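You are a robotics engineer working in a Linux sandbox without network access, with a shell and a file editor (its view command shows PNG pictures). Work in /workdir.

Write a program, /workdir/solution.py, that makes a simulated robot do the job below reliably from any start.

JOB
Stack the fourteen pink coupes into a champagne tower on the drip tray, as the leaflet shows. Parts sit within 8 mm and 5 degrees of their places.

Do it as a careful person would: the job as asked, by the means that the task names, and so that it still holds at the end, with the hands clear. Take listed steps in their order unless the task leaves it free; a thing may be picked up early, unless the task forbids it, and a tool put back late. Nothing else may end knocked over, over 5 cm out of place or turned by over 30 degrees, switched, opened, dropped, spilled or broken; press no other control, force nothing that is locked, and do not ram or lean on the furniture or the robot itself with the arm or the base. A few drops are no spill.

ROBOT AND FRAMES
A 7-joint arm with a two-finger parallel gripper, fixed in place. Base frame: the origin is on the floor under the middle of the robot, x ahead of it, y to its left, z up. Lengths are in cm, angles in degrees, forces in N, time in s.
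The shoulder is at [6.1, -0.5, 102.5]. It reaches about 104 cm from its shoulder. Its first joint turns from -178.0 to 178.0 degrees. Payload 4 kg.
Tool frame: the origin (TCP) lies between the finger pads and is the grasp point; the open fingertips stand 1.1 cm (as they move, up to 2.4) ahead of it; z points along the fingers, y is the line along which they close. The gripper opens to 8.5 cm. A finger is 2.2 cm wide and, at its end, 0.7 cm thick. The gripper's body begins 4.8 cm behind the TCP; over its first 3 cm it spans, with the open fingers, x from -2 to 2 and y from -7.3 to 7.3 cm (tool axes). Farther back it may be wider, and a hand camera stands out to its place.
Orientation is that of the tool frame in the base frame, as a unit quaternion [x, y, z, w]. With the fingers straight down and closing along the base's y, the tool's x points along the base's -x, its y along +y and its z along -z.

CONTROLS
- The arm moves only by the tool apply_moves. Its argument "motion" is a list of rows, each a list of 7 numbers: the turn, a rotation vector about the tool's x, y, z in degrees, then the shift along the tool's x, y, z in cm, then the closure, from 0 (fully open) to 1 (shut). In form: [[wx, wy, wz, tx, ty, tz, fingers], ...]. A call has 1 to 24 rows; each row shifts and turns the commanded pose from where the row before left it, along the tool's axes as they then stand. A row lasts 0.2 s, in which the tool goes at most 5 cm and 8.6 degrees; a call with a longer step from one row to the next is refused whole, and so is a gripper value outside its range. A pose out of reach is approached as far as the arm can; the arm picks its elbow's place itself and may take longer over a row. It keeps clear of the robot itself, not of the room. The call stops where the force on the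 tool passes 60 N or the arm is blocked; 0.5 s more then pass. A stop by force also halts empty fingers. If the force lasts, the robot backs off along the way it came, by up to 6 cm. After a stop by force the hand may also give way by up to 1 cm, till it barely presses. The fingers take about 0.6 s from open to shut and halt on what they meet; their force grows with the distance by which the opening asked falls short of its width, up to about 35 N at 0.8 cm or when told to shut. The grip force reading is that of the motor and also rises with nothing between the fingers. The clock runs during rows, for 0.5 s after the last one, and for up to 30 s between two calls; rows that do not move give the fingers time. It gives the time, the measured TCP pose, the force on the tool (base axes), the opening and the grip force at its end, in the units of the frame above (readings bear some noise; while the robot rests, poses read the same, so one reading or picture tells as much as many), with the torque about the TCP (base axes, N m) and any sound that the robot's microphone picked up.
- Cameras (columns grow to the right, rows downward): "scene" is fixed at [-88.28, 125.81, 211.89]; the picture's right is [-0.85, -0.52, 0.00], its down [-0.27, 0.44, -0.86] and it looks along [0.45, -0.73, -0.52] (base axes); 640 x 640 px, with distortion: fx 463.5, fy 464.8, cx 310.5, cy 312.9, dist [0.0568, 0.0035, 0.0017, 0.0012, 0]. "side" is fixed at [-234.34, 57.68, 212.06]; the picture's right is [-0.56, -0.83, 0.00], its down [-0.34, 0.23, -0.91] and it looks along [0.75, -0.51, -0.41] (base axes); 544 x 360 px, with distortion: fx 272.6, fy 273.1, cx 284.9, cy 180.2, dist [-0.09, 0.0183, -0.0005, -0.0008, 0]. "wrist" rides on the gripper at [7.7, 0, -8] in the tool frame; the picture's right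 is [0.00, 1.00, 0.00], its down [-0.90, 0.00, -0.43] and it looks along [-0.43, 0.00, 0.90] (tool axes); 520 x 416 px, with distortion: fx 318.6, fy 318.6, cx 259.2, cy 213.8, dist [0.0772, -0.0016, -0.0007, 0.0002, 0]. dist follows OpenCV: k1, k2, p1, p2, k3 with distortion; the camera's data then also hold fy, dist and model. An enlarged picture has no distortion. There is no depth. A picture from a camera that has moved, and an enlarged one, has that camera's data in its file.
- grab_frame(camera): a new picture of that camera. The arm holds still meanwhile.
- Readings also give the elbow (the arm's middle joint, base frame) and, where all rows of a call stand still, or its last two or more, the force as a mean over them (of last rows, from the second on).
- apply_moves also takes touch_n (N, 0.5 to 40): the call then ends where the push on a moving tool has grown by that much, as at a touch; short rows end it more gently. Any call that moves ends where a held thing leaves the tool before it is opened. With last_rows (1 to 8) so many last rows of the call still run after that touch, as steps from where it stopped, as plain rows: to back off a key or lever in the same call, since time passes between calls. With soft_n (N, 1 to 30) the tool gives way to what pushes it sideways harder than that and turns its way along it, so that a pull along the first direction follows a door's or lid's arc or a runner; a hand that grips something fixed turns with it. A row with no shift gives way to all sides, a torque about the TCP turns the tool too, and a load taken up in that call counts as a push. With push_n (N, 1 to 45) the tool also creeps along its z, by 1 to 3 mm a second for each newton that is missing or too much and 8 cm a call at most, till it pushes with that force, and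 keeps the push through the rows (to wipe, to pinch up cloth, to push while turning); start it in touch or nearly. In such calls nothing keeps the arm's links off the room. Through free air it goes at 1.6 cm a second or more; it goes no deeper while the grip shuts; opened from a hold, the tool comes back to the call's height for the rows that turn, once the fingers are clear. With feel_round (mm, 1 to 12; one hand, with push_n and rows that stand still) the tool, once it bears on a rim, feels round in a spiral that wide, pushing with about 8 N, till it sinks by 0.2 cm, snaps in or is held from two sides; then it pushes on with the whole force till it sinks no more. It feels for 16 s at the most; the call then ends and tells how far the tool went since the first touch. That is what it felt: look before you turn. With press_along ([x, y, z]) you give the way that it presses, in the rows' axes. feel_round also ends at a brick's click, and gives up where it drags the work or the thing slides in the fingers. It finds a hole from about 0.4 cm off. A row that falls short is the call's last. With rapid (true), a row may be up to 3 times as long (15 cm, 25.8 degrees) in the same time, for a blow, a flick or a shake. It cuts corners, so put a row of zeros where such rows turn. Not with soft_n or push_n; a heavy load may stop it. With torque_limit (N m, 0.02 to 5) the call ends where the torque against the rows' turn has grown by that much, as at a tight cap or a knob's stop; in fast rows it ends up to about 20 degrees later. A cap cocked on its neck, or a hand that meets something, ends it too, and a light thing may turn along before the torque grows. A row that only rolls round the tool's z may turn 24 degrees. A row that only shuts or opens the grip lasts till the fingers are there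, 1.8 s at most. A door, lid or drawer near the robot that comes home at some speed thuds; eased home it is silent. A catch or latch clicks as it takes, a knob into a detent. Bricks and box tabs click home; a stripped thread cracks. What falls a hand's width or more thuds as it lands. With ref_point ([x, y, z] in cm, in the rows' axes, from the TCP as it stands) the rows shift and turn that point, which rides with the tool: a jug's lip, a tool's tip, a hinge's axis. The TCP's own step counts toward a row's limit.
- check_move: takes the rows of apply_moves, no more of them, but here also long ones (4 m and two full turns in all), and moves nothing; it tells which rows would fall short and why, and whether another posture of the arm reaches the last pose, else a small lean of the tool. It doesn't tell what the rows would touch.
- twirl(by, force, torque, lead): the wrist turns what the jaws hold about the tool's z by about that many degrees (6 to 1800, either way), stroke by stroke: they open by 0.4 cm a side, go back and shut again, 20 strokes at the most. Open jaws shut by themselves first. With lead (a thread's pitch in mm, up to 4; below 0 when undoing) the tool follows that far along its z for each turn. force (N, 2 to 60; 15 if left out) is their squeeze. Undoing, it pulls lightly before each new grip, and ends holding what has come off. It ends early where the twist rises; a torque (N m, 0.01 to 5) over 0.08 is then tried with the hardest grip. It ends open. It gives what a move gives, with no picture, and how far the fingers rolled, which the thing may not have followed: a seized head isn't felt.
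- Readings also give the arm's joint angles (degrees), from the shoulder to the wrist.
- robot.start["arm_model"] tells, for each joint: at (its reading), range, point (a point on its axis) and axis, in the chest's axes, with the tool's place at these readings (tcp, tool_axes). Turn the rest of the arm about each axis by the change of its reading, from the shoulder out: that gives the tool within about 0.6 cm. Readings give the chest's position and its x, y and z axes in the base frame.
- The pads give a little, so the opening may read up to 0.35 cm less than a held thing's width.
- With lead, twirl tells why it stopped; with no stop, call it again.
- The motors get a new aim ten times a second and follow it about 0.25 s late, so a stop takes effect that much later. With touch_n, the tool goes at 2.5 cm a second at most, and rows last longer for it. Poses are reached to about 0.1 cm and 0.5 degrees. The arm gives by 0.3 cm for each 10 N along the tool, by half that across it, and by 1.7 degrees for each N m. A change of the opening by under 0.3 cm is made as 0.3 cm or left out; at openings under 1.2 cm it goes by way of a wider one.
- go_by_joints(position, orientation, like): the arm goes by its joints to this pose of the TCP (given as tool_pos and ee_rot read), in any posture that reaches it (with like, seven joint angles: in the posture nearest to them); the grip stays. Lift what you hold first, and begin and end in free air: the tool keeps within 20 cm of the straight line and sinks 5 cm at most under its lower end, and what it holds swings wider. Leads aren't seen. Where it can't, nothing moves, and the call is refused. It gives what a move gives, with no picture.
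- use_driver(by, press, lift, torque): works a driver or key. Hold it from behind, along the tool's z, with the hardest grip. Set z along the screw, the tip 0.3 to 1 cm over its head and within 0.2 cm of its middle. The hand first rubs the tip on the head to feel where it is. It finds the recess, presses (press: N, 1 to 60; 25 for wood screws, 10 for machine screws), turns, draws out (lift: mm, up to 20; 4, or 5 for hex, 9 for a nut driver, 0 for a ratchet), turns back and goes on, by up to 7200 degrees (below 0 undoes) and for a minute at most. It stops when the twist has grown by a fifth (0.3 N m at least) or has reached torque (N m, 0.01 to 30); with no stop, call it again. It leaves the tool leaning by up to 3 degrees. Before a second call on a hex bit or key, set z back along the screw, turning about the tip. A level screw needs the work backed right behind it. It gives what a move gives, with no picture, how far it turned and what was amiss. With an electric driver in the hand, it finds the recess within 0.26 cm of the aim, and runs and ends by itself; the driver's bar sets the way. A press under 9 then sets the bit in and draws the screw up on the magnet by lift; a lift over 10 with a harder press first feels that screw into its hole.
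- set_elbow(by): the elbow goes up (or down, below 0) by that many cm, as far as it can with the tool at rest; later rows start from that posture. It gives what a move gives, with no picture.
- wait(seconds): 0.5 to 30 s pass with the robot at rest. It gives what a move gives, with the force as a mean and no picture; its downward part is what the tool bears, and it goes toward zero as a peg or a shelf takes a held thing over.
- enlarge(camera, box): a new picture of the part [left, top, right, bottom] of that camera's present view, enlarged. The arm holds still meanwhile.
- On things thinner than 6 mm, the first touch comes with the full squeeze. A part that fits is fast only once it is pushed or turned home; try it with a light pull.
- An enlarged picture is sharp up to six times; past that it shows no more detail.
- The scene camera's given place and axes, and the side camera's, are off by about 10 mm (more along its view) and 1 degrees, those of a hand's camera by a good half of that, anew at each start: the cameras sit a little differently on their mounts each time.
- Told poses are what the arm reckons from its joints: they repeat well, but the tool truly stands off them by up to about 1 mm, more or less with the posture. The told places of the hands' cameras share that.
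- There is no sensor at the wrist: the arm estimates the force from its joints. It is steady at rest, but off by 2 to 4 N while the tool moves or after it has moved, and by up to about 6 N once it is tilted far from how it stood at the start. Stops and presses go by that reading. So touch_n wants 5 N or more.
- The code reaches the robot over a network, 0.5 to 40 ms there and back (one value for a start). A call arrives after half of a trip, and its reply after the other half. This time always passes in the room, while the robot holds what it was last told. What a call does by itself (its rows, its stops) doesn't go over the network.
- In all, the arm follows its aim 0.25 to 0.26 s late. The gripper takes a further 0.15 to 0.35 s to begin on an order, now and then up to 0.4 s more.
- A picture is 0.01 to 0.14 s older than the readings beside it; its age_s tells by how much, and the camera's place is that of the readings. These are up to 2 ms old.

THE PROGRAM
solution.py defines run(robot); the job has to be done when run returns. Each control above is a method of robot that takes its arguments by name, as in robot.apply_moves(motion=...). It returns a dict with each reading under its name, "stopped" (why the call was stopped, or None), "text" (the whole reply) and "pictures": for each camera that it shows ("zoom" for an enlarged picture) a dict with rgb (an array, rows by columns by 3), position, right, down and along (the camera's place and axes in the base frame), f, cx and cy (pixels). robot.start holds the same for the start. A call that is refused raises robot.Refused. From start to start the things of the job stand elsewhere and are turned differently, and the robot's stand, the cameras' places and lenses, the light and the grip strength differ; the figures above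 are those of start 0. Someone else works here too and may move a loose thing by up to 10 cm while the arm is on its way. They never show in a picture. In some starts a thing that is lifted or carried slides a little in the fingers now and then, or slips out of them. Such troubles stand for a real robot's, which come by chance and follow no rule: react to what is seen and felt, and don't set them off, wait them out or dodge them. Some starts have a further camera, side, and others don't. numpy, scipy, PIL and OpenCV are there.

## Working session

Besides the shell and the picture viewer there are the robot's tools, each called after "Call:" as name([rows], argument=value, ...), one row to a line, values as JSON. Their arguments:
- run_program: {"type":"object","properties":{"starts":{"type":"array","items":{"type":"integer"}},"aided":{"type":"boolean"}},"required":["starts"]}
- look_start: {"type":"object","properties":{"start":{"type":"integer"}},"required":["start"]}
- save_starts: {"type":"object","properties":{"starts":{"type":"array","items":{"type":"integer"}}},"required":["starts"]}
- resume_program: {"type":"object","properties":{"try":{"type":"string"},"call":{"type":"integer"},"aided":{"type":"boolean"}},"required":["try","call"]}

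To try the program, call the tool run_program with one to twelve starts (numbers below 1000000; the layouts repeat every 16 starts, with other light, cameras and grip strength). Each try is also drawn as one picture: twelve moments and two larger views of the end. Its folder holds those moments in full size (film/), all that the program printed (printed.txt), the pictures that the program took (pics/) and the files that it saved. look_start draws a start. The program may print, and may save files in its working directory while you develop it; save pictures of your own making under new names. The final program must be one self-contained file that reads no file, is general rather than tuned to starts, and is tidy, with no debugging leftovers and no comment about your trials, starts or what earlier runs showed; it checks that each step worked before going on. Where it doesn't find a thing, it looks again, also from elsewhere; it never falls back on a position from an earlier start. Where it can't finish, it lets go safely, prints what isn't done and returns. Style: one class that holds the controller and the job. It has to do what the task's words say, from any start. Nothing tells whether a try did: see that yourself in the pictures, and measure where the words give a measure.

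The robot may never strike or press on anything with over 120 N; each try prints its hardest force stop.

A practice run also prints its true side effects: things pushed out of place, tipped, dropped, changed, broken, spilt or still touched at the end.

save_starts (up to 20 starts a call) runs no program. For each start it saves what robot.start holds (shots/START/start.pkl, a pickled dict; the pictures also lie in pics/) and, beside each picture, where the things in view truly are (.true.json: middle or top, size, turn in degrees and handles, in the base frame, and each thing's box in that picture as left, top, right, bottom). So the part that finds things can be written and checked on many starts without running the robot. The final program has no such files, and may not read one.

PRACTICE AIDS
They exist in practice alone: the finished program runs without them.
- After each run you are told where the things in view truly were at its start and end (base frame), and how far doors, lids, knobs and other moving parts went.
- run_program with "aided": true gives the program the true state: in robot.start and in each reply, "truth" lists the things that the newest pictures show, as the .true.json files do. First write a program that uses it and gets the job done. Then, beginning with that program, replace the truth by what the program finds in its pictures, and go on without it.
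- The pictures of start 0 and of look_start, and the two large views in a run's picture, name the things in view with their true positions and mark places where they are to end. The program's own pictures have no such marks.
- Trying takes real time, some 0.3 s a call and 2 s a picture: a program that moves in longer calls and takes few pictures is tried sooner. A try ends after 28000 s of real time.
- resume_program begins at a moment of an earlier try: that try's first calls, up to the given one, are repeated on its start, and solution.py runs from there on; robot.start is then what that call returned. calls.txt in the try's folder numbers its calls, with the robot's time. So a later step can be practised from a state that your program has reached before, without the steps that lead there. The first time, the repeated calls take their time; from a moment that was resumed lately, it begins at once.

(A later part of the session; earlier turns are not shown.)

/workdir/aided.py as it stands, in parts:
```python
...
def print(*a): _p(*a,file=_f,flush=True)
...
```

Call:
run_program(starts=[56,57,58,59,60,61,62,63,64,65,66,67])

```text
start 56: the program ran to its end; ended at 545 s after 316 calls; force stops 0; side effects: none; picture: runs/026_start56/film.png
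truly, at the start (base frame, cm): drip tray middle [44.9, 11.2, 74.8], turned -92.0 degrees; champagne coupe middle [33.0, 32.7, 78.9], turned 92.0 degrees; champagne coupe middle [44.7, 36.5, 78.9], turned -169.0 degrees; champagne coupe middle [78.4, 24.1, 78.9], turned -6.0 degrees; champagne coupe middle [33.6, 46.5, 78.9], turned 92.0 degrees; champagne coupe middle [44.3, 58.4, 78.9], turned -93.0 degrees; champagne coupe middle [58.1, 43.3, 78.9], turned 117.0 degrees; champagne coupe middle [30.9, 61.9, 78.9], turned 24.0 degrees; champagne coupe middle [33.0, -12.6, 78.9], turned 77.0 degrees; champagne coupe middle [50.4, -11.7, 78.9], turned 7.0 degrees; champagne coupe middle [64.7, -13.6, 78.9], turned -36.0 degrees; champagne coupe middle [32.9, -23.5, 78.9], turned 91.0 degrees; champagne coupe middle [44.5, -25.8, 78.9], turned 10.0 degrees; champagne coupe middle [52.1, -36.4, 78.9], turned 2.0 degrees; champagne coupe middle [34.3, -39.5, 78.9], turned -159.0 degrees
truly, at the end (base frame, cm): drip tray middle [44.9, 11.2, 74.8], turned -92.0 degrees; champagne coupe middle [40.9, 15.5, 89.2], turned 61.0 degrees; champagne coupe middle [36.6, 11.5, 79.4], turned -167.0 degrees; champagne coupe middle [53.7, 19.4, 79.4], turned -2.0 degrees; champagne coupe middle [36.8, 19.9, 79.4], turned 50.0 degrees; champagne coupe middle [53.4, 11.1, 79.4], turned -92.0 degrees; champagne coupe middle [53.2, 2.6, 79.4], turned 129.0 degrees; champagne coupe middle [45.4, 19.6, 79.4], turned -27.0 degrees; champagne coupe middle [45.1, 11.3, 99.0], turned 119.0 degrees; champagne coupe middle [49.0, 7.0, 89.2], turned 81.0 degrees; champagne coupe middle [44.9, 11.4, 79.4], turned 18.0 degrees; champagne coupe middle [40.7, 7.2, 89.2], turned 175.0 degrees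; champagne coupe middle [49.3, 15.4, 89.2], turned 64.0 degrees; champagne coupe middle [44.6, 2.9, 79.4], turned 84.0 degrees; champagne coupe middle [36.4, 3.1, 79.4], turned -65.0 degrees
The tower of fourteen coupes stands.

start 57: the program ran to its end; ended at 561 s after 317 calls; force stops 0; side effects: none; picture: runs/026_start57/film.png
truly, at the start (base frame, cm): drip tray middle [39.8, 31.4, 74.8], turned -48.0 degrees; champagne coupe middle [15.0, 40.7, 78.9], turned 129.0 degrees; champagne coupe middle [24.3, 48.1, 78.9], turned 102.0 degrees; champagne coupe middle [33.4, 59.3, 78.9], turned -25.0 degrees; champagne coupe middle [6.0, 46.1, 78.9], turned 132.0 degrees; champagne coupe middle [14.9, 56.2, 78.9], turned 139.0 degrees; champagne coupe middle [20.6, 66.9, 78.9], turned 76.0 degrees; champagne coupe middle [-2.2, 60.7, 78.9], turned -58.0 degrees; champagne coupe middle [49.1, 9.2, 78.9], turned 137.0 degrees; champagne coupe middle [81.2, 21.4, 78.9], turned 129.0 degrees; champagne coupe middle [79.4, 7.5, 78.9], turned -45.0 degrees; champagne coupe middle [53.8, 0.1, 78.9], turned 136.0 degrees; champagne coupe middle [65.3, 6.3, 78.9], turned 123.0 degrees; champagne coupe middle [67.0, 24.5, 78.9], turned 166.0 degrees; champagne coupe middle [60.4, -8.7, 78.9], turned 137.0 degrees
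truly, at the end (base frame, cm): drip tray middle [39.8, 31.4, 74.8], turned -48.0 degrees; champagne coupe middle [39.8, 31.5, 99.0], turned 94.0 degrees; champagne coupe middle [40.1, 37.3, 89.2], turned 80.0 degrees; champagne coupe middle [39.8, 31.5, 79.4], turned -92.0 degrees; champagne coupe middle [33.8, 31.7, 89.2], turned 81.0 degrees; champagne coupe middle [33.5, 25.8, 79.4], turned 146.0 degrees; champagne coupe middle [51.6, 30.8, 79.4], turned -28.0 degrees; champagne coupe middle [45.4, 25.2, 79.4], turned -158.0 degrees; champagne coupe middle [39.5, 25.5, 89.2], turned 122.0 degrees; champagne coupe middle [40.3, 43.3, 79.4], turned 165.0 degrees; champagne coupe middle [46.0, 37.0, 79.4], turned 53.0 degrees; champagne coupe middle [45.7, 31.1, 89.2], turned 129.0 degrees; champagne coupe middle [27.9, 31.9, 79.4], turned 172.0 degrees; champagne coupe middle [34.2, 37.6, 79.4], turned -163.0 degrees; champagne coupe middle [39.2, 19.4, 79.4], turned 141.0 degrees
The tower of fourteen coupes stands.

start 58: the program ran to its end; ended at 561 s after 320 calls; force stops 0; side effects: none; picture: runs/026_start58/film.png
truly, at the start (base frame, cm): drip tray middle [44.3, 24.1, 74.8], turned -46.0 degrees; champagne coupe middle [26.7, 52.6, 78.9], turned 158.0 degrees; champagne coupe middle [29.9, 39.7, 78.9], turned 127.0 degrees; champagne coupe middle [48.9, 49.5, 78.9], turned 154.0 degrees; champagne coupe middle [12.9, 42.0, 78.9], turned 121.0 degrees; champagne coupe middle [21.9, 67.9, 78.9], turned -19.0 degrees; champagne coupe middle [48.0, 66.5, 78.9], turned -86.0 degrees; champagne coupe middle [7.2, 55.2, 78.9], turned -137.0 degrees; champagne coupe middle [51.9, -0.9, 78.9], turned 137.0 degrees; champagne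 coupe middle [68.7, 13.1, 78.9], turned 45.0 degrees; champagne coupe middle [72.4, 25.5, 78.9], turned 123.0 degrees; champagne coupe middle [64.6, -11.7, 78.9], turned -53.0 degrees; champagne coupe middle [74.8, -4.3, 78.9], turned -123.0 degrees; champagne coupe middle [83.1, 10.7, 78.9], turned -119.0 degrees; champagne coupe middle [79.9, -17.4, 78.9], turned -42.0 degrees
truly, at the end (base frame, cm): drip tray middle [44.3, 24.1, 74.8], turned -46.0 degrees; champagne coupe middle [44.4, 30.1, 89.2], turned 124.0 degrees; champagne coupe middle [38.4, 24.2, 89.2], turned 106.0 degrees; champagne coupe middle [50.3, 18.1, 79.4], turned 107.0 degrees; champagne coupe middle [44.5, 24.2, 99.0], turned 72.0 degrees; champagne coupe middle [44.2, 24.2, 79.4], turned -9.0 degrees; champagne coupe middle [44.4, 36.2, 79.4], turned -100.0 degrees; champagne coupe middle [50.4, 23.8, 89.2], turned 118.0 degrees; champagne coupe middle [44.2, 18.1, 89.2], turned 138.0 degrees; champagne coupe middle [38.4, 18.3, 79.4], turned 33.0 degrees; champagne coupe middle [38.5, 30.3, 79.4], turned 145.0 degrees; champagne coupe middle [44.3, 12.1, 79.4], turned -44.0 degrees; champagne coupe middle [32.5, 24.3, 79.4], turned -76.0 degrees; champagne coupe middle [50.4, 30.0, 79.4], turned -152.0 degrees; champagne coupe middle [56.2, 23.9, 79.4], turned -53.0 degrees
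The tower of fourteen coupes stands.

start 59: the program ran to its end; ended at 553 s after 324 calls; force stops 0; side effects: none; picture: runs/026_start59/film.png
truly, at the start (base frame, cm): drip tray middle [45.7, 22.7, 74.8], turned -43.0 degrees; champagne coupe middle [22.0, 31.2, 78.9], turned 153.0 degrees; champagne coupe middle [30.8, 39.7, 78.9], turned 120.0 degrees; champagne coupe middle [53.3, 44.8, 78.9], turned 44.0 degrees; champagne coupe middle [13.3, 48.3, 78.9], turned -49.0 degrees; champagne coupe middle [42.1, 54.3, 78.9], turned 47.0 degrees; champagne coupe middle [0.7, 56.6, 78.9], turned -74.0 degrees; champagne coupe middle [27.1, 60.3, 78.9], turned -54.0 degrees; champagne coupe middle [52.5, -0.7, 78.9], turned 32.0 degrees; champagne coupe middle [60.8, 7.7, 78.9], turned 130.0 degrees; champagne coupe middle [72.9, 14.1, 78.9], turned 145.0 degrees; champagne coupe middle [62.1, -8.2, 78.9], turned 134.0 degrees; champagne coupe middle [71.2, -1.3, 78.9], turned 123.0 degrees; champagne coupe middle [85.8, 11.1, 78.9], turned 42.0 degrees; champagne coupe middle [85.7, -5.7, 78.9], turned 58.0 degrees
truly, at the end (base frame, cm): drip tray middle [45.7, 22.7, 74.8], turned -43.0 degrees; champagne coupe middle [45.8, 22.7, 99.0], turned 120.0 degrees; champagne coupe middle [39.7, 22.5, 89.2], turned 96.0 degrees; champagne coupe middle [51.8, 17.1, 79.4], turned 1.0 degrees; champagne coupe middle [51.6, 22.9, 89.2], turned -149.0 degrees; champagne coupe middle [45.7, 22.7, 79.4], turned -10.0 degrees; champagne coupe middle [40.0, 16.6, 79.4], turned -168.0 degrees; champagne coupe middle [33.8, 22.4, 79.4], turned -86.0 degrees; champagne coupe middle [45.9, 16.8, 89.2], turned 36.0 degrees; champagne coupe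 middle [45.5, 28.7, 89.2], turned 158.0 degrees; champagne coupe middle [57.5, 23.0, 79.4], turned 113.0 degrees; champagne coupe middle [46.2, 10.8, 79.4], turned 142.0 degrees; champagne coupe middle [39.6, 28.7, 79.4], turned 165.0 degrees; champagne coupe middle [45.2, 34.6, 79.4], turned 75.0 degrees; champagne coupe middle [51.5, 28.8, 79.4], turned 21.0 degrees
The tower of fourteen coupes stands.

start 60: the program ran to its end; ended at 566 s after 324 calls; force stops 0; side effects: none; picture: runs/026_start60/film.png
truly, at the start (base frame, cm): drip tray middle [48.0, -0.4, 74.8], turned 90.0 degrees; champagne coupe middle [37.6, 22.8, 78.9], turned 77.0 degrees; champagne coupe middle [49.7, 20.2, 78.9], turned 95.0 degrees; champagne coupe middle [62.0, 27.0, 78.9], turned 143.0 degrees; champagne coupe middle [39.6, 35.2, 78.9], turned 88.0 degrees; champagne coupe middle [49.8, 32.2, 78.9], turned 86.0 degrees; champagne coupe middle [36.4, 51.7, 78.9], turned -83.0 degrees; champagne coupe middle [65.9, 47.3, 78.9], turned 81.0 degrees; champagne coupe middle [37.8, -21.3, 78.9], turned 90.0 degrees; champagne coupe middle [55.7, -21.7, 78.9], turned 94.0 degrees; champagne coupe middle [68.9, -22.0, 78.9], turned -108.0 degrees; champagne coupe middle [41.1, -36.4, 78.9], turned 91.0 degrees; champagne coupe middle [53.6, -36.3, 78.9], turned 25.0 degrees; champagne coupe middle [68.8, -38.4, 78.9], turned -159.0 degrees; champagne coupe middle [53.3, -51.5, 78.9], turned 77.0 degrees
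truly, at the end (base frame, cm): drip tray middle [48.0, -0.4, 74.8], turned 90.0 degrees; champagne coupe middle [43.7, -4.6, 89.2], turned -5.0 degrees; champagne coupe middle [43.9, 3.9, 89.2], turned 76.0 degrees; champagne coupe middle [48.1, -0.2, 79.4], turned 162.0 degrees; champagne coupe middle [52.3, -4.7, 89.2], turned -23.0 degrees; champagne coupe middle [39.6, -0.5, 79.4], turned 9.0 degrees; champagne coupe middle [47.9, -8.8, 79.4], turned 171.0 degrees; champagne coupe middle [56.4, 8.0, 79.4], turned 53.0 degrees; champagne coupe middle [48.2, -0.4, 99.0], turned 122.0 degrees; champagne coupe middle [39.5, -8.8, 79.4], turned 73.0 degrees; champagne coupe middle [48.0, 8.1, 79.4], turned -77.0 degrees; champagne coupe middle [52.3, 3.8, 89.2], turned 141.0 degrees; champagne coupe middle [39.5, 8.0, 79.4], turned 76.0 degrees; champagne coupe middle [56.3, -0.4, 79.4], turned -69.0 degrees; champagne coupe middle [56.3, -8.7, 79.4], turned 59.0 degrees
The tower of fourteen coupes stands.

start 61: the program ran to its end; ended at 573 s after 325 calls; force stops 0; side effects: none; picture: runs/026_start61/film.png
truly, at the start (base frame, cm): drip tray middle [48.1, 27.7, 74.8], turned -48.0 degrees; champagne coupe middle [21.4, 31.9, 78.9], turned 130.0 degrees; champagne coupe middle [30.2, 40.6, 78.9], turned 140.0 degrees; champagne coupe middle [41.1, 53.1, 78.9], turned 131.0 degrees; champagne coupe middle [12.7, 41.1, 78.9], turned -18.0 degrees; champagne coupe middle [21.1, 49.9, 78.9], turned 151.0 degrees; champagne coupe middle [23.4, 69.1, 78.9], turned -81.0 degrees; champagne coupe middle [8.4, 60.5, 78.9], turned -165.0 degrees; champagne coupe middle [52.9, 1.0, 78.9], turned -42.0 degrees; champagne coupe middle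 [64.4, 7.0, 78.9], turned -132.0 degrees; champagne coupe middle [73.5, 20.9, 78.9], turned 115.0 degrees; champagne coupe middle [58.6, -9.0, 78.9], turned 127.0 degrees; champagne coupe middle [69.5, -18.5, 78.9], turned 34.0 degrees; champagne coupe middle [81.1, 7.5, 78.9], turned -150.0 degrees; champagne coupe middle [79.1, -8.4, 78.9], turned -44.0 degrees
truly, at the end (base frame, cm): drip tray middle [48.1, 27.7, 74.8], turned -48.0 degrees; champagne coupe middle [48.3, 27.8, 99.0], turned 99.0 degrees; champagne coupe middle [54.0, 27.4, 89.2], turned 61.0 degrees; champagne coupe middle [53.6, 21.3, 79.4], turned 74.0 degrees; champagne coupe middle [47.9, 21.9, 89.2], turned -102.0 degrees; champagne coupe middle [48.5, 33.7, 89.2], turned 115.0 degrees; champagne coupe middle [60.0, 27.0, 79.4], turned 179.0 degrees; champagne coupe middle [36.3, 28.5, 79.4], turned 150.0 degrees; champagne coupe middle [42.2, 28.0, 89.2], turned -6.0 degrees; champagne coupe middle [41.8, 22.1, 79.4], turned -141.0 degrees; champagne coupe middle [42.6, 34.0, 79.4], turned 141.0 degrees; champagne coupe middle [47.4, 15.9, 79.4], turned 133.0 degrees; champagne coupe middle [48.1, 27.7, 79.4], turned 49.0 degrees; champagne coupe middle [48.9, 39.5, 79.4], turned -113.0 degrees; champagne coupe middle [54.4, 33.3, 79.4], turned -68.0 degrees
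The tower of fourteen coupes stands.

start 62: the program ran to its end; ended at 589 s after 344 calls; force stops 0; side effects: none; picture: runs/026_start62/film.png
truly, at the start (base frame, cm): drip tray middle [46.0, 26.3, 74.8], turned -45.0 degrees; champagne coupe middle [25.8, 34.8, 78.9], turned 135.0 degrees; champagne coupe middle [33.6, 43.5, 78.9], turned 135.0 degrees; champagne coupe middle [38.2, 55.8, 78.9], turned -172.0 degrees; champagne coupe middle [16.1, 44.0, 78.9], turned -46.0 degrees; champagne coupe middle [25.3, 50.3, 78.9], turned 147.0 degrees; champagne coupe middle [23.9, 70.0, 78.9], turned -79.0 degrees; champagne coupe middle [16.2, 58.4, 78.9], turned 49.0 degrees; champagne coupe middle [56.2, 5.6, 78.9], turned 120.0 degrees; champagne coupe middle [69.7, 17.0, 78.9], turned 154.0 degrees; champagne coupe middle [72.5, 32.8, 78.9], turned -76.0 degrees; champagne coupe middle [77.0, -16.7, 78.9], turned -22.0 degrees; champagne coupe middle [67.3, -6.3, 78.9], turned 95.0 degrees; champagne coupe middle [88.1, 13.6, 78.9], turned -90.0 degrees; champagne coupe middle [76.1, 5.4, 78.9], turned -4.0 degrees
truly, at the end (base frame, cm): drip tray middle [46.0, 26.3, 74.8], turned -45.0 degrees; champagne coupe middle [46.2, 26.4, 99.0], turned 93.0 degrees; champagne coupe middle [52.1, 26.3, 89.2], turned 55.0 degrees; champagne coupe middle [34.3, 26.4, 79.4], turned 172.0 degrees; champagne coupe middle [46.2, 20.5, 89.2], turned -124.0 degrees; champagne coupe middle [46.1, 32.3, 89.2], turned 97.0 degrees; champagne coupe middle [40.1, 32.4, 79.4], turned -112.0 degrees; champagne coupe middle [46.1, 14.6, 79.4], turned -36.0 degrees; champagne coupe middle [40.1, 26.5, 89.2], turned 150.0 degrees; champagne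 coupe middle [52.1, 20.5, 79.4], turned 137.0 degrees; champagne coupe middle [52.0, 32.4, 79.4], turned -129.0 degrees; champagne coupe middle [57.9, 26.4, 79.4], turned -37.0 degrees; champagne coupe middle [40.3, 20.4, 79.4], turned 105.0 degrees; champagne coupe middle [46.0, 38.2, 79.4], turned -57.0 degrees; champagne coupe middle [45.9, 26.3, 79.4], turned 74.0 degrees
The tower of fourteen coupes stands.

start 63: the program ran to its end; ended at 558 s after 323 calls; force stops 0; side effects: none; picture: runs/026_start63/film.png
truly, at the start (base frame, cm): drip tray middle [52.0, -5.6, 74.8], turned -93.0 degrees; champagne coupe middle [36.3, 18.4, 78.9], turned 87.0 degrees; champagne coupe middle [48.7, 17.2, 78.9], turned -15.0 degrees; champagne coupe middle [62.6, 21.7, 78.9], turned 25.0 degrees; champagne coupe middle [37.6, 32.1, 78.9], turned 109.0 degrees; champagne coupe middle [49.5, 28.3, 78.9], turned 89.0 degrees; champagne coupe middle [57.2, 43.9, 78.9], turned 50.0 degrees; champagne coupe middle [43.8, 43.9, 78.9], turned 177.0 degrees; champagne coupe middle [36.6, -28.5, 78.9], turned 94.0 degrees; champagne coupe middle [52.0, -27.9, 78.9], turned 11.0 degrees; champagne coupe middle [65.9, -29.1, 78.9], turned 69.0 degrees; champagne coupe middle [37.2, -39.9, 78.9], turned 85.0 degrees; champagne coupe middle [66.4, -42.9, 78.9], turned 62.0 degrees; champagne coupe middle [53.1, -38.8, 78.9], turned 10.0 degrees; champagne coupe middle [37.8, -55.2, 78.9], turned 179.0 degrees; leaflet middle [85.2, -33.4, 87.3], turned -85.0 degrees
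truly, at the end (base frame, cm): drip tray middle [52.0, -5.6, 74.8], turned -93.0 degrees; champagne coupe middle [52.1, -5.6, 99.0], turned 48.0 degrees; champagne coupe middle [56.0, -10.2, 89.2], turned -104.0 degrees; champagne coupe middle [51.6, -14.0, 79.4], turned -43.0 degrees; champagne coupe middle [48.2, -1.2, 89.2], turned 62.0 degrees; champagne coupe middle [43.2, -13.6, 79.4], turned 6.0 degrees; champagne coupe middle [60.5, -6.0, 79.4], turned 64.0 degrees; champagne coupe middle [44.3, 3.3, 79.4], turned 132.0 degrees; champagne coupe middle [47.7, -9.7, 89.2], turned 89.0 degrees; champagne coupe middle [43.8, -5.1, 79.4], turned -5.0 degrees; champagne coupe middle [59.9, -14.5, 79.4], turned 29.0 degrees; champagne coupe middle [56.6, -1.7, 89.2], turned 135.0 degrees; champagne coupe middle [60.9, 2.3, 79.4], turned 100.0 degrees; champagne coupe middle [52.1, -5.6, 79.4], turned 2.0 degrees; champagne coupe middle [52.5, 2.7, 79.4], turned -117.0 degrees
The tower of fourteen coupes stands.

start 64: the program ran to its end; ended at 584 s after 343 calls; force stops 0; side effects: none; picture: runs/026_start64/film.png
truly, at the start (base frame, cm): drip tray middle [45.6, 24.4, 74.8], turned -45.0 degrees; champagne coupe middle [21.7, 30.8, 78.9], turned 143.0 degrees; champagne coupe middle [28.2, 42.2, 78.9], turned 129.0 degrees; champagne coupe middle [40.0, 47.7, 78.9], turned 143.0 degrees; champagne coupe middle [12.3, 43.7, 78.9], turned 100.0 degrees; champagne coupe middle [0.0, 56.8, 78.9], turned -8.0 degrees; champagne coupe middle [42.2, 62.9, 78.9], turned 106.0 degrees; champagne coupe middle [28.7, 58.5, 78.9], turned 21.0 degrees; champagne coupe middle [80.3, -5.9, 78.9], turned -116.0 degrees; champagne coupe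 middle [63.2, 10.2, 78.9], turned 134.0 degrees; champagne coupe middle [70.0, 33.7, 78.9], turned -61.0 degrees; champagne coupe middle [52.3, 0.1, 78.9], turned -27.0 degrees; champagne coupe middle [68.4, 1.1, 78.9], turned 48.0 degrees; champagne coupe middle [75.9, 19.4, 78.9], turned 130.0 degrees; champagne coupe middle [70.6, -14.9, 78.9], turned -163.0 degrees
truly, at the end (base frame, cm): drip tray middle [45.6, 24.4, 74.8], turned -45.0 degrees; champagne coupe middle [45.7, 24.4, 99.0], turned 111.0 degrees; champagne coupe middle [51.6, 24.5, 89.2], turned 50.0 degrees; champagne coupe middle [39.6, 18.5, 79.4], turned 87.0 degrees; champagne coupe middle [45.6, 18.5, 89.2], turned 18.0 degrees; champagne coupe middle [45.6, 30.3, 89.2], turned -67.0 degrees; champagne coupe middle [51.4, 30.5, 79.4], turned 22.0 degrees; champagne coupe middle [51.6, 18.5, 79.4], turned -45.0 degrees; champagne coupe middle [45.4, 36.3, 79.4], turned -68.0 degrees; champagne coupe middle [45.7, 12.5, 79.4], turned 127.0 degrees; champagne coupe middle [39.7, 30.4, 79.4], turned -47.0 degrees; champagne coupe middle [39.8, 24.4, 89.2], turned 9.0 degrees; champagne coupe middle [33.8, 24.4, 79.4], turned 98.0 degrees; champagne coupe middle [57.4, 24.5, 79.4], turned 95.0 degrees; champagne coupe middle [45.6, 24.4, 79.4], turned -148.0 degrees
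The tower of fourteen coupes stands.

start 65: the program ran to its end; ended at 589 s after 330 calls; force stops 0; side effects: none; picture: runs/026_start65/film.png
truly, at the start (base frame, cm): drip tray middle [38.5, 38.5, 74.8], turned -45.0 degrees; champagne coupe middle [11.6, 48.2, 78.9], turned -22.0 degrees; champagne coupe middle [25.7, 55.2, 78.9], turned 141.0 degrees; champagne coupe middle [49.9, 62.5, 78.9], turned 136.0 degrees; champagne coupe middle [10.3, 62.9, 78.9], turned -40.0 degrees; champagne coupe middle [14.4, 78.4, 78.9], turned -101.0 degrees; champagne coupe middle [33.1, 63.0, 78.9], turned 130.0 degrees; champagne coupe middle [-1.4, 67.6, 78.9], turned -83.0 degrees; champagne coupe middle [54.0, 22.8, 78.9], turned -175.0 degrees; champagne coupe middle [55.3, 51.5, 78.9], turned 56.0 degrees; champagne coupe middle [70.8, 31.0, 78.9], turned 90.0 degrees; champagne coupe middle [70.9, 2.8, 78.9], turned -83.0 degrees; champagne coupe middle [66.8, 15.9, 78.9], turned 147.0 degrees; champagne coupe middle [44.8, 14.0, 78.9], turned -42.0 degrees; champagne coupe middle [54.3, 6.2, 78.9], turned -35.0 degrees
truly, at the end (base frame, cm): drip tray middle [38.5, 38.5, 74.8], turned -45.0 degrees; champagne coupe middle [38.6, 32.6, 89.2], turned -15.0 degrees; champagne coupe middle [38.6, 44.6, 89.2], turned 125.0 degrees; champagne coupe middle [44.5, 44.5, 79.4], turned -175.0 degrees; champagne coupe middle [32.6, 32.6, 79.4], turned -36.0 degrees; champagne coupe middle [38.5, 50.4, 79.4], turned -128.0 degrees; champagne coupe middle [38.5, 38.6, 79.4], turned 153.0 degrees; champagne coupe middle [44.5, 32.7, 79.4], turned -89.0 degrees; champagne coupe middle [44.5, 38.7, 89.2], turned -94.0 degrees; champagne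 coupe middle [32.7, 44.5, 79.4], turned 69.0 degrees; champagne coupe middle [50.5, 38.6, 79.4], turned 41.0 degrees; champagne coupe middle [26.8, 38.5, 79.4], turned -22.0 degrees; champagne coupe middle [38.6, 26.5, 79.4], turned 132.0 degrees; champagne coupe middle [38.6, 38.6, 99.0], turned -13.0 degrees; champagne coupe middle [32.6, 38.6, 89.2], turned 13.0 degrees
The tower of fourteen coupes stands.

start 66: the program ran to its end; ended at 553 s after 317 calls; force stops 0; side effects: none; picture: runs/026_start66/film.png
truly, at the start (base frame, cm): drip tray middle [43.6, -15.4, 74.8], turned -90.0 degrees; champagne coupe middle [33.6, 4.9, 78.9], turned 94.0 degrees; champagne coupe middle [44.7, 7.5, 78.9], turned 87.0 degrees; champagne coupe middle [66.5, -0.2, 78.9], turned 92.0 degrees; champagne coupe middle [32.7, 16.8, 78.9], turned 58.0 degrees; champagne coupe middle [46.2, 18.5, 78.9], turned -109.0 degrees; champagne coupe middle [61.8, 26.7, 78.9], turned -65.0 degrees; champagne coupe middle [41.2, 33.4, 78.9], turned -9.0 degrees; champagne coupe middle [31.2, -36.7, 78.9], turned 89.0 degrees; champagne coupe middle [46.2, -37.2, 78.9], turned 97.0 degrees; champagne coupe middle [57.9, -41.4, 78.9], turned 108.0 degrees; champagne coupe middle [27.0, -47.6, 78.9], turned 175.0 degrees; champagne coupe middle [37.7, -47.9, 78.9], turned 171.0 degrees; champagne coupe middle [51.2, -60.4, 78.9], turned 151.0 degrees; champagne coupe middle [37.5, -59.3, 78.9], turned -6.0 degrees
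truly, at the end (base frame, cm): drip tray middle [43.6, -15.4, 74.8], turned -90.0 degrees; champagne coupe middle [43.7, -15.5, 99.0], turned 86.0 degrees; champagne coupe middle [39.6, -11.3, 89.2], turned 57.0 degrees; champagne coupe middle [43.8, -15.5, 79.4], turned 50.0 degrees; champagne coupe middle [39.6, -19.7, 89.2], turned -19.0 degrees; champagne coupe middle [47.9, -19.6, 89.2], turned 161.0 degrees; champagne coupe middle [43.6, -7.0, 79.4], turned -102.0 degrees; champagne coupe middle [35.4, -23.9, 79.4], turned -97.0 degrees; champagne coupe middle [47.9, -11.3, 89.2], turned 129.0 degrees; champagne coupe middle [35.4, -7.2, 79.4], turned 126.0 degrees; champagne coupe middle [52.1, -23.7, 79.4], turned 84.0 degrees; champagne coupe middle [35.2, -15.5, 79.4], turned -166.0 degrees; champagne coupe middle [43.8, -23.9, 79.4], turned 176.0 degrees; champagne coupe middle [51.9, -7.1, 79.4], turned -165.0 degrees; champagne coupe middle [52.2, -15.4, 79.4], turned -13.0 degrees
The tower of fourteen coupes stands.

start 67: the program ran to its end; ended at 604 s after 357 calls; force stops 0; side effects: none; picture: runs/026_start67/film.png
truly, at the start (base frame, cm): drip tray middle [44.4, 20.9, 74.8], turned -45.0 degrees; champagne coupe middle [23.4, 28.8, 78.9], turned -131.0 degrees; champagne coupe middle [30.6, 40.3, 78.9], turned 125.0 degrees; champagne coupe middle [52.4, 50.7, 78.9], turned 96.0 degrees; champagne coupe middle [14.7, 59.6, 78.9], turned -85.0 degrees; champagne coupe middle [21.0, 47.5, 78.9], turned 129.0 degrees; champagne coupe middle [43.2, 67.8, 78.9], turned 56.0 degrees; champagne coupe middle [7.5, 44.3, 78.9], turned 145.0 degrees; champagne coupe middle [54.0, 0.8, 78.9], turned 135.0 degrees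; champagne coupe middle [62.7, 10.4, 78.9], turned 132.0 degrees; champagne coupe middle [68.6, 26.9, 78.9], turned 125.0 degrees; champagne coupe middle [60.4, -10.5, 78.9], turned -7.0 degrees; champagne coupe middle [72.2, 3.0, 78.9], turned 117.0 degrees; champagne coupe middle [81.5, 12.7, 78.9], turned -32.0 degrees; champagne coupe middle [84.4, -9.3, 78.9], turned 8.0 degrees
truly, at the end (base frame, cm): drip tray middle [44.4, 20.9, 74.8], turned -45.0 degrees; champagne coupe middle [44.5, 21.0, 99.0], turned 178.0 degrees; champagne coupe middle [38.5, 21.2, 89.2], turned 100.0 degrees; champagne coupe middle [38.4, 26.9, 79.4], turned 88.0 degrees; champagne coupe middle [32.6, 21.2, 79.4], turned -128.0 degrees; champagne coupe middle [44.5, 26.8, 89.2], turned 86.0 degrees; champagne coupe middle [50.2, 27.0, 79.4], turned -28.0 degrees; champagne coupe middle [44.5, 15.0, 89.2], turned 53.0 degrees; champagne coupe middle [50.3, 20.8, 89.2], turned 115.0 degrees; champagne coupe middle [38.4, 15.1, 79.4], turned 126.0 degrees; champagne coupe middle [44.5, 21.0, 79.4], turned -167.0 degrees; champagne coupe middle [44.4, 9.0, 79.4], turned 2.0 degrees; champagne coupe middle [50.3, 15.1, 79.4], turned 113.0 degrees; champagne coupe middle [56.3, 21.0, 79.4], turned -64.0 degrees; champagne coupe middle [44.5, 32.8, 79.4], turned 55.0 degrees
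The tower of fourteen coupes stands.
```

```bash
cd /workdir && ls runs/026_start67 runs/026_start67/film | head -40; cat runs/026_start*/printed.txt | sort | uniq -c; grep -il "thud\|slip\|left the" runs/026_*/calls.txt; head -5 runs/026_start67/calls.txt | cut -c1-200
```

```text
runs/026_start67:
calls.txt
film
film.png
pics
printed.txt
solution.py

runs/026_start67/film:
00_0s.png
01_30s.png
02_58s.png
03_95s.png
04_126s.png
05_161s.png
06_203s.png
07_256s.png
08_316s.png
09_399s.png
10_493s.png
11_604s.png
     12 The tower of fourteen coupes stands.
1 1.2 s apply_moves
2 2.4 s apply_moves
3 3.5 s apply_moves
4 11.3 s go_by_joints
5 16.6 s apply_moves
```

View /workdir/runs/026_start67/film.png

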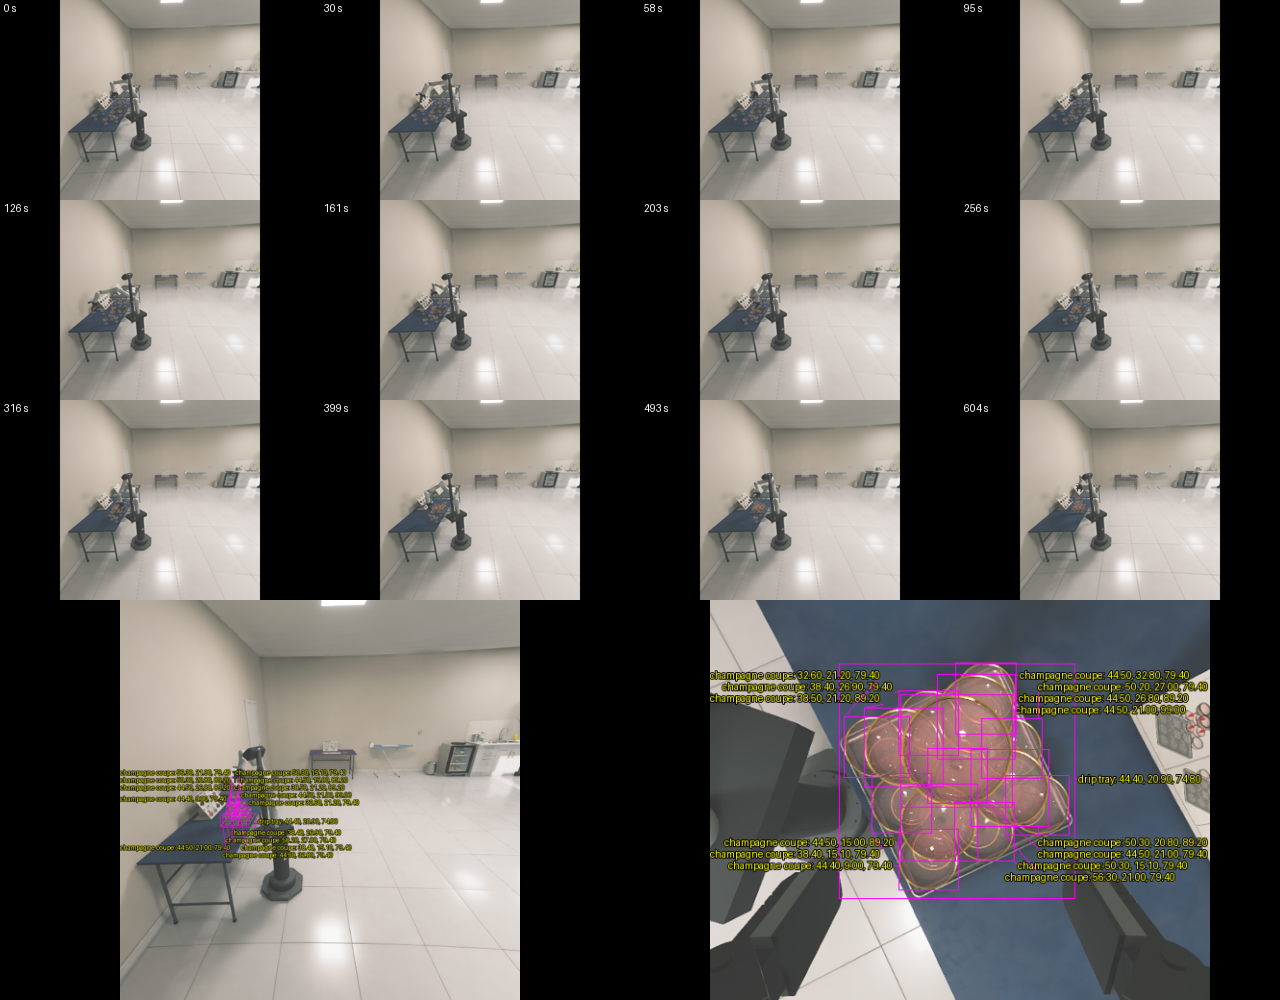

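```bash
cd /workdir && cat > meas.py <<'E'
import numpy as np,sys
from scipy.optimize import linear_sum_assignment as lsa
for line in sys.stdin:
    if not line.strip(): continue
    name,tray,cs=line.split('|'); x,y,t=map(float,tray.split()); C=np.array(cs.replace(',',' ').split(),float).reshape(-1,3)
    t=np.radians(t); R=np.array([[np.cos(t),np.sin(t)],[-np.sin(t),np.cos(t)]])
    G=[(a,b,79.4) for a in(-1,0,1) for b in(-1,0,1)]+[(a,b,89.2) for a in(-.5,.5) for b in(-.5,.5)]+[(0,0,99)]
    G=np.array(G); S=np.c_[G[:,:2]*8.4@R+[x,y],G[:,2]]
    D=np.linalg.norm(C[:,None]-S,axis=2); i,j=lsa(D); print(name,len(C),'worst %.1f mm'%(10*D[i,j].max()))
E
python3 meas.py <<'E'
56|44.9 11.2 -92|40.9 15.5 89.2,36.6 11.5 79.4,53.7 19.4 79.4,36.8 19.9 79.4,53.4 11.1 79.4,53.2 2.6 79.4,45.4 19.6 79.4,45.1 11.3 99.0,49.0 7.0 89.2,44.9 11.4 79.4,40.7 7.2 89.2,49.3 15.4 89.2,44.6 2.9 79.4,36.4 3.1 79.4
57|39.8 31.4 -48|39.8 31.5 99.0,40.1 37.3 89.2,39.8 31.5 79.4,33.8 31.7 89.2,33.5 25.8 79.4,51.6 30.8 79.4,45.4 25.2 79.4,39.5 25.5 89.2,40.3 43.3 79.4,46.0 37.0 79.4,45.7 31.1 89.2,27.9 31.9 79.4,34.2 37.6 79.4,39.2 19.4 79.4
58|44.3 24.1 -46|44.4 30.1 89.2,38.4 24.2 89.2,50.3 18.1 79.4,44.5 24.2 99.0,44.2 24.2 79.4,44.4 36.2 79.4,50.4 23.8 89.2,44.2 18.1 89.2,38.4 18.3 79.4,38.5 30.3 79.4,44.3 12.1 79.4,32.5 24.3 79.4,50.4 30.0 79.4,56.2 23.9 79.4
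59|45.7 22.7 -43|45.8 22.7 99.0,39.7 22.5 89.2,51.8 17.1 79.4,51.6 22.9 89.2,45.7 22.7 79.4,40.0 16.6 79.4,33.8 22.4 79.4,45.9 16.8 89.2,45.5 28.7 89.2,57.5 23.0 79.4,46.2 10.8 79.4,39.6 28.7 79.4,45.2 34.6 79.4,51.5 28.8 79.4
60|48.0 -0.4 90|43.7 -4.6 89.2,43.9 3.9 89.2,48.1 -0.2 79.4,52.3 -4.7 89.2,39.6 -0.5 79.4,47.9 -8.8 79.4,56.4 8.0 79.4,48.2 -0.4 99.0,39.5 -8.8 79.4,48.0 8.1 79.4,52.3 3.8 89.2,39.5 8.0 79.4,56.3 -0.4 79.4,56.3 -8.7 79.4
61|48.1 27.7 -48|48.3 27.8 99.0,54.0 27.4 89.2,53.6 21.3 79.4,47.9 21.9 89.2,48.5 33.7 89.2,60.0 27.0 79.4,36.3 28.5 79.4,42.2 28.0 89.2,41.8 22.1 79.4,42.6 34.0 79.4,47.4 15.9 79.4,48.1 27.7 79.4,48.9 39.5 79.4,54.4 33.3 79.4
62|46.0 26.3 -45|46.2 26.4 99.0,52.1 26.3 89.2,34.3 26.4 79.4,46.2 20.5 89.2,46.1 32.3 89.2,40.1 32.4 79.4,46.1 14.6 79.4,40.1 26.5 89.2,52.1 20.5 79.4,52.0 32.4 79.4,57.9 26.4 79.4,40.3 20.4 79.4,46.0 38.2 79.4,45.9 26.3 79.4
63|52.0 -5.6 -93|52.1 -5.6 99.0,56.0 -10.2 89.2,51.6 -14.0 79.4,48.2 -1.2 89.2,43.2 -13.6 79.4,60.5 -6.0 79.4,44.3 3.3 79.4,47.7 -9.7 89.2,43.8 -5.1 79.4,59.9 -14.5 79.4,56.6 -1.7 89.2,60.9 2.3 79.4,52.1 -5.6 79.4,52.5 2.7 79.4
64|45.6 24.4 -45|45.7 24.4 99.0,51.6 24.5 89.2,39.6 18.5 79.4,45.6 18.5 89.2,45.6 30.3 89.2,51.4 30.5 79.4,51.6 18.5 79.4,45.4 36.3 79.4,45.7 12.5 79.4,39.7 30.4 79.4,39.8 24.4 89.2,33.8 24.4 79.4,57.4 24.5 79.4,45.6 24.4 79.4
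65|38.5 38.5 -45|38.6 32.6 89.2,38.6 44.6 89.2,44.5 44.5 79.4,32.6 32.6 79.4,38.5 50.4 79.4,38.5 38.6 79.4,44.5 32.7 79.4,44.5 38.7 89.2,32.7 44.5 79.4,50.5 38.6 79.4,26.8 38.5 79.4,38.6 26.5 79.4,38.6 38.6 99.0,32.6 38.6 89.2
66|43.6 -15.4 -90|43.7 -15.5 99.0,39.6 -11.3 89.2,43.8 -15.5 79.4,39.6 -19.7 89.2,47.9 -19.6 89.2,43.6 -7.0 79.4,35.4 -23.9 79.4,47.9 -11.3 89.2,35.4 -7.2 79.4,52.1 -23.7 79.4,35.2 -15.5 79.4,43.8 -23.9 79.4,51.9 -7.1 79.4,52.2 -15.4 79.4
67|44.4 20.9 -45|44.5 21.0 99.0,38.5 21.2 89.2,38.4 26.9 79.4,32.6 21.2 79.4,44.5 26.8 89.2,50.2 27.0 79.4,44.5 15.0 89.2,50.3 20.8 89.2,38.4 15.1 79.4,44.5 21.0 79.4,44.4 9.0 79.4,50.3 15.1 79.4,56.3 21.0 79.4,44.5 32.8 79.4
E
```

```text
56 14 worst 2.2 mm
57 14 worst 1.4 mm
58 14 worst 2.5 mm
59 14 worst 2.7 mm
60 14 worst 2.2 mm
61 14 worst 2.2 mm
62 14 worst 2.4 mm
63 14 worst 2.6 mm
64 14 worst 2.1 mm
65 14 worst 2.1 mm
66 14 worst 2.8 mm
67 14 worst 3.1 mm
```

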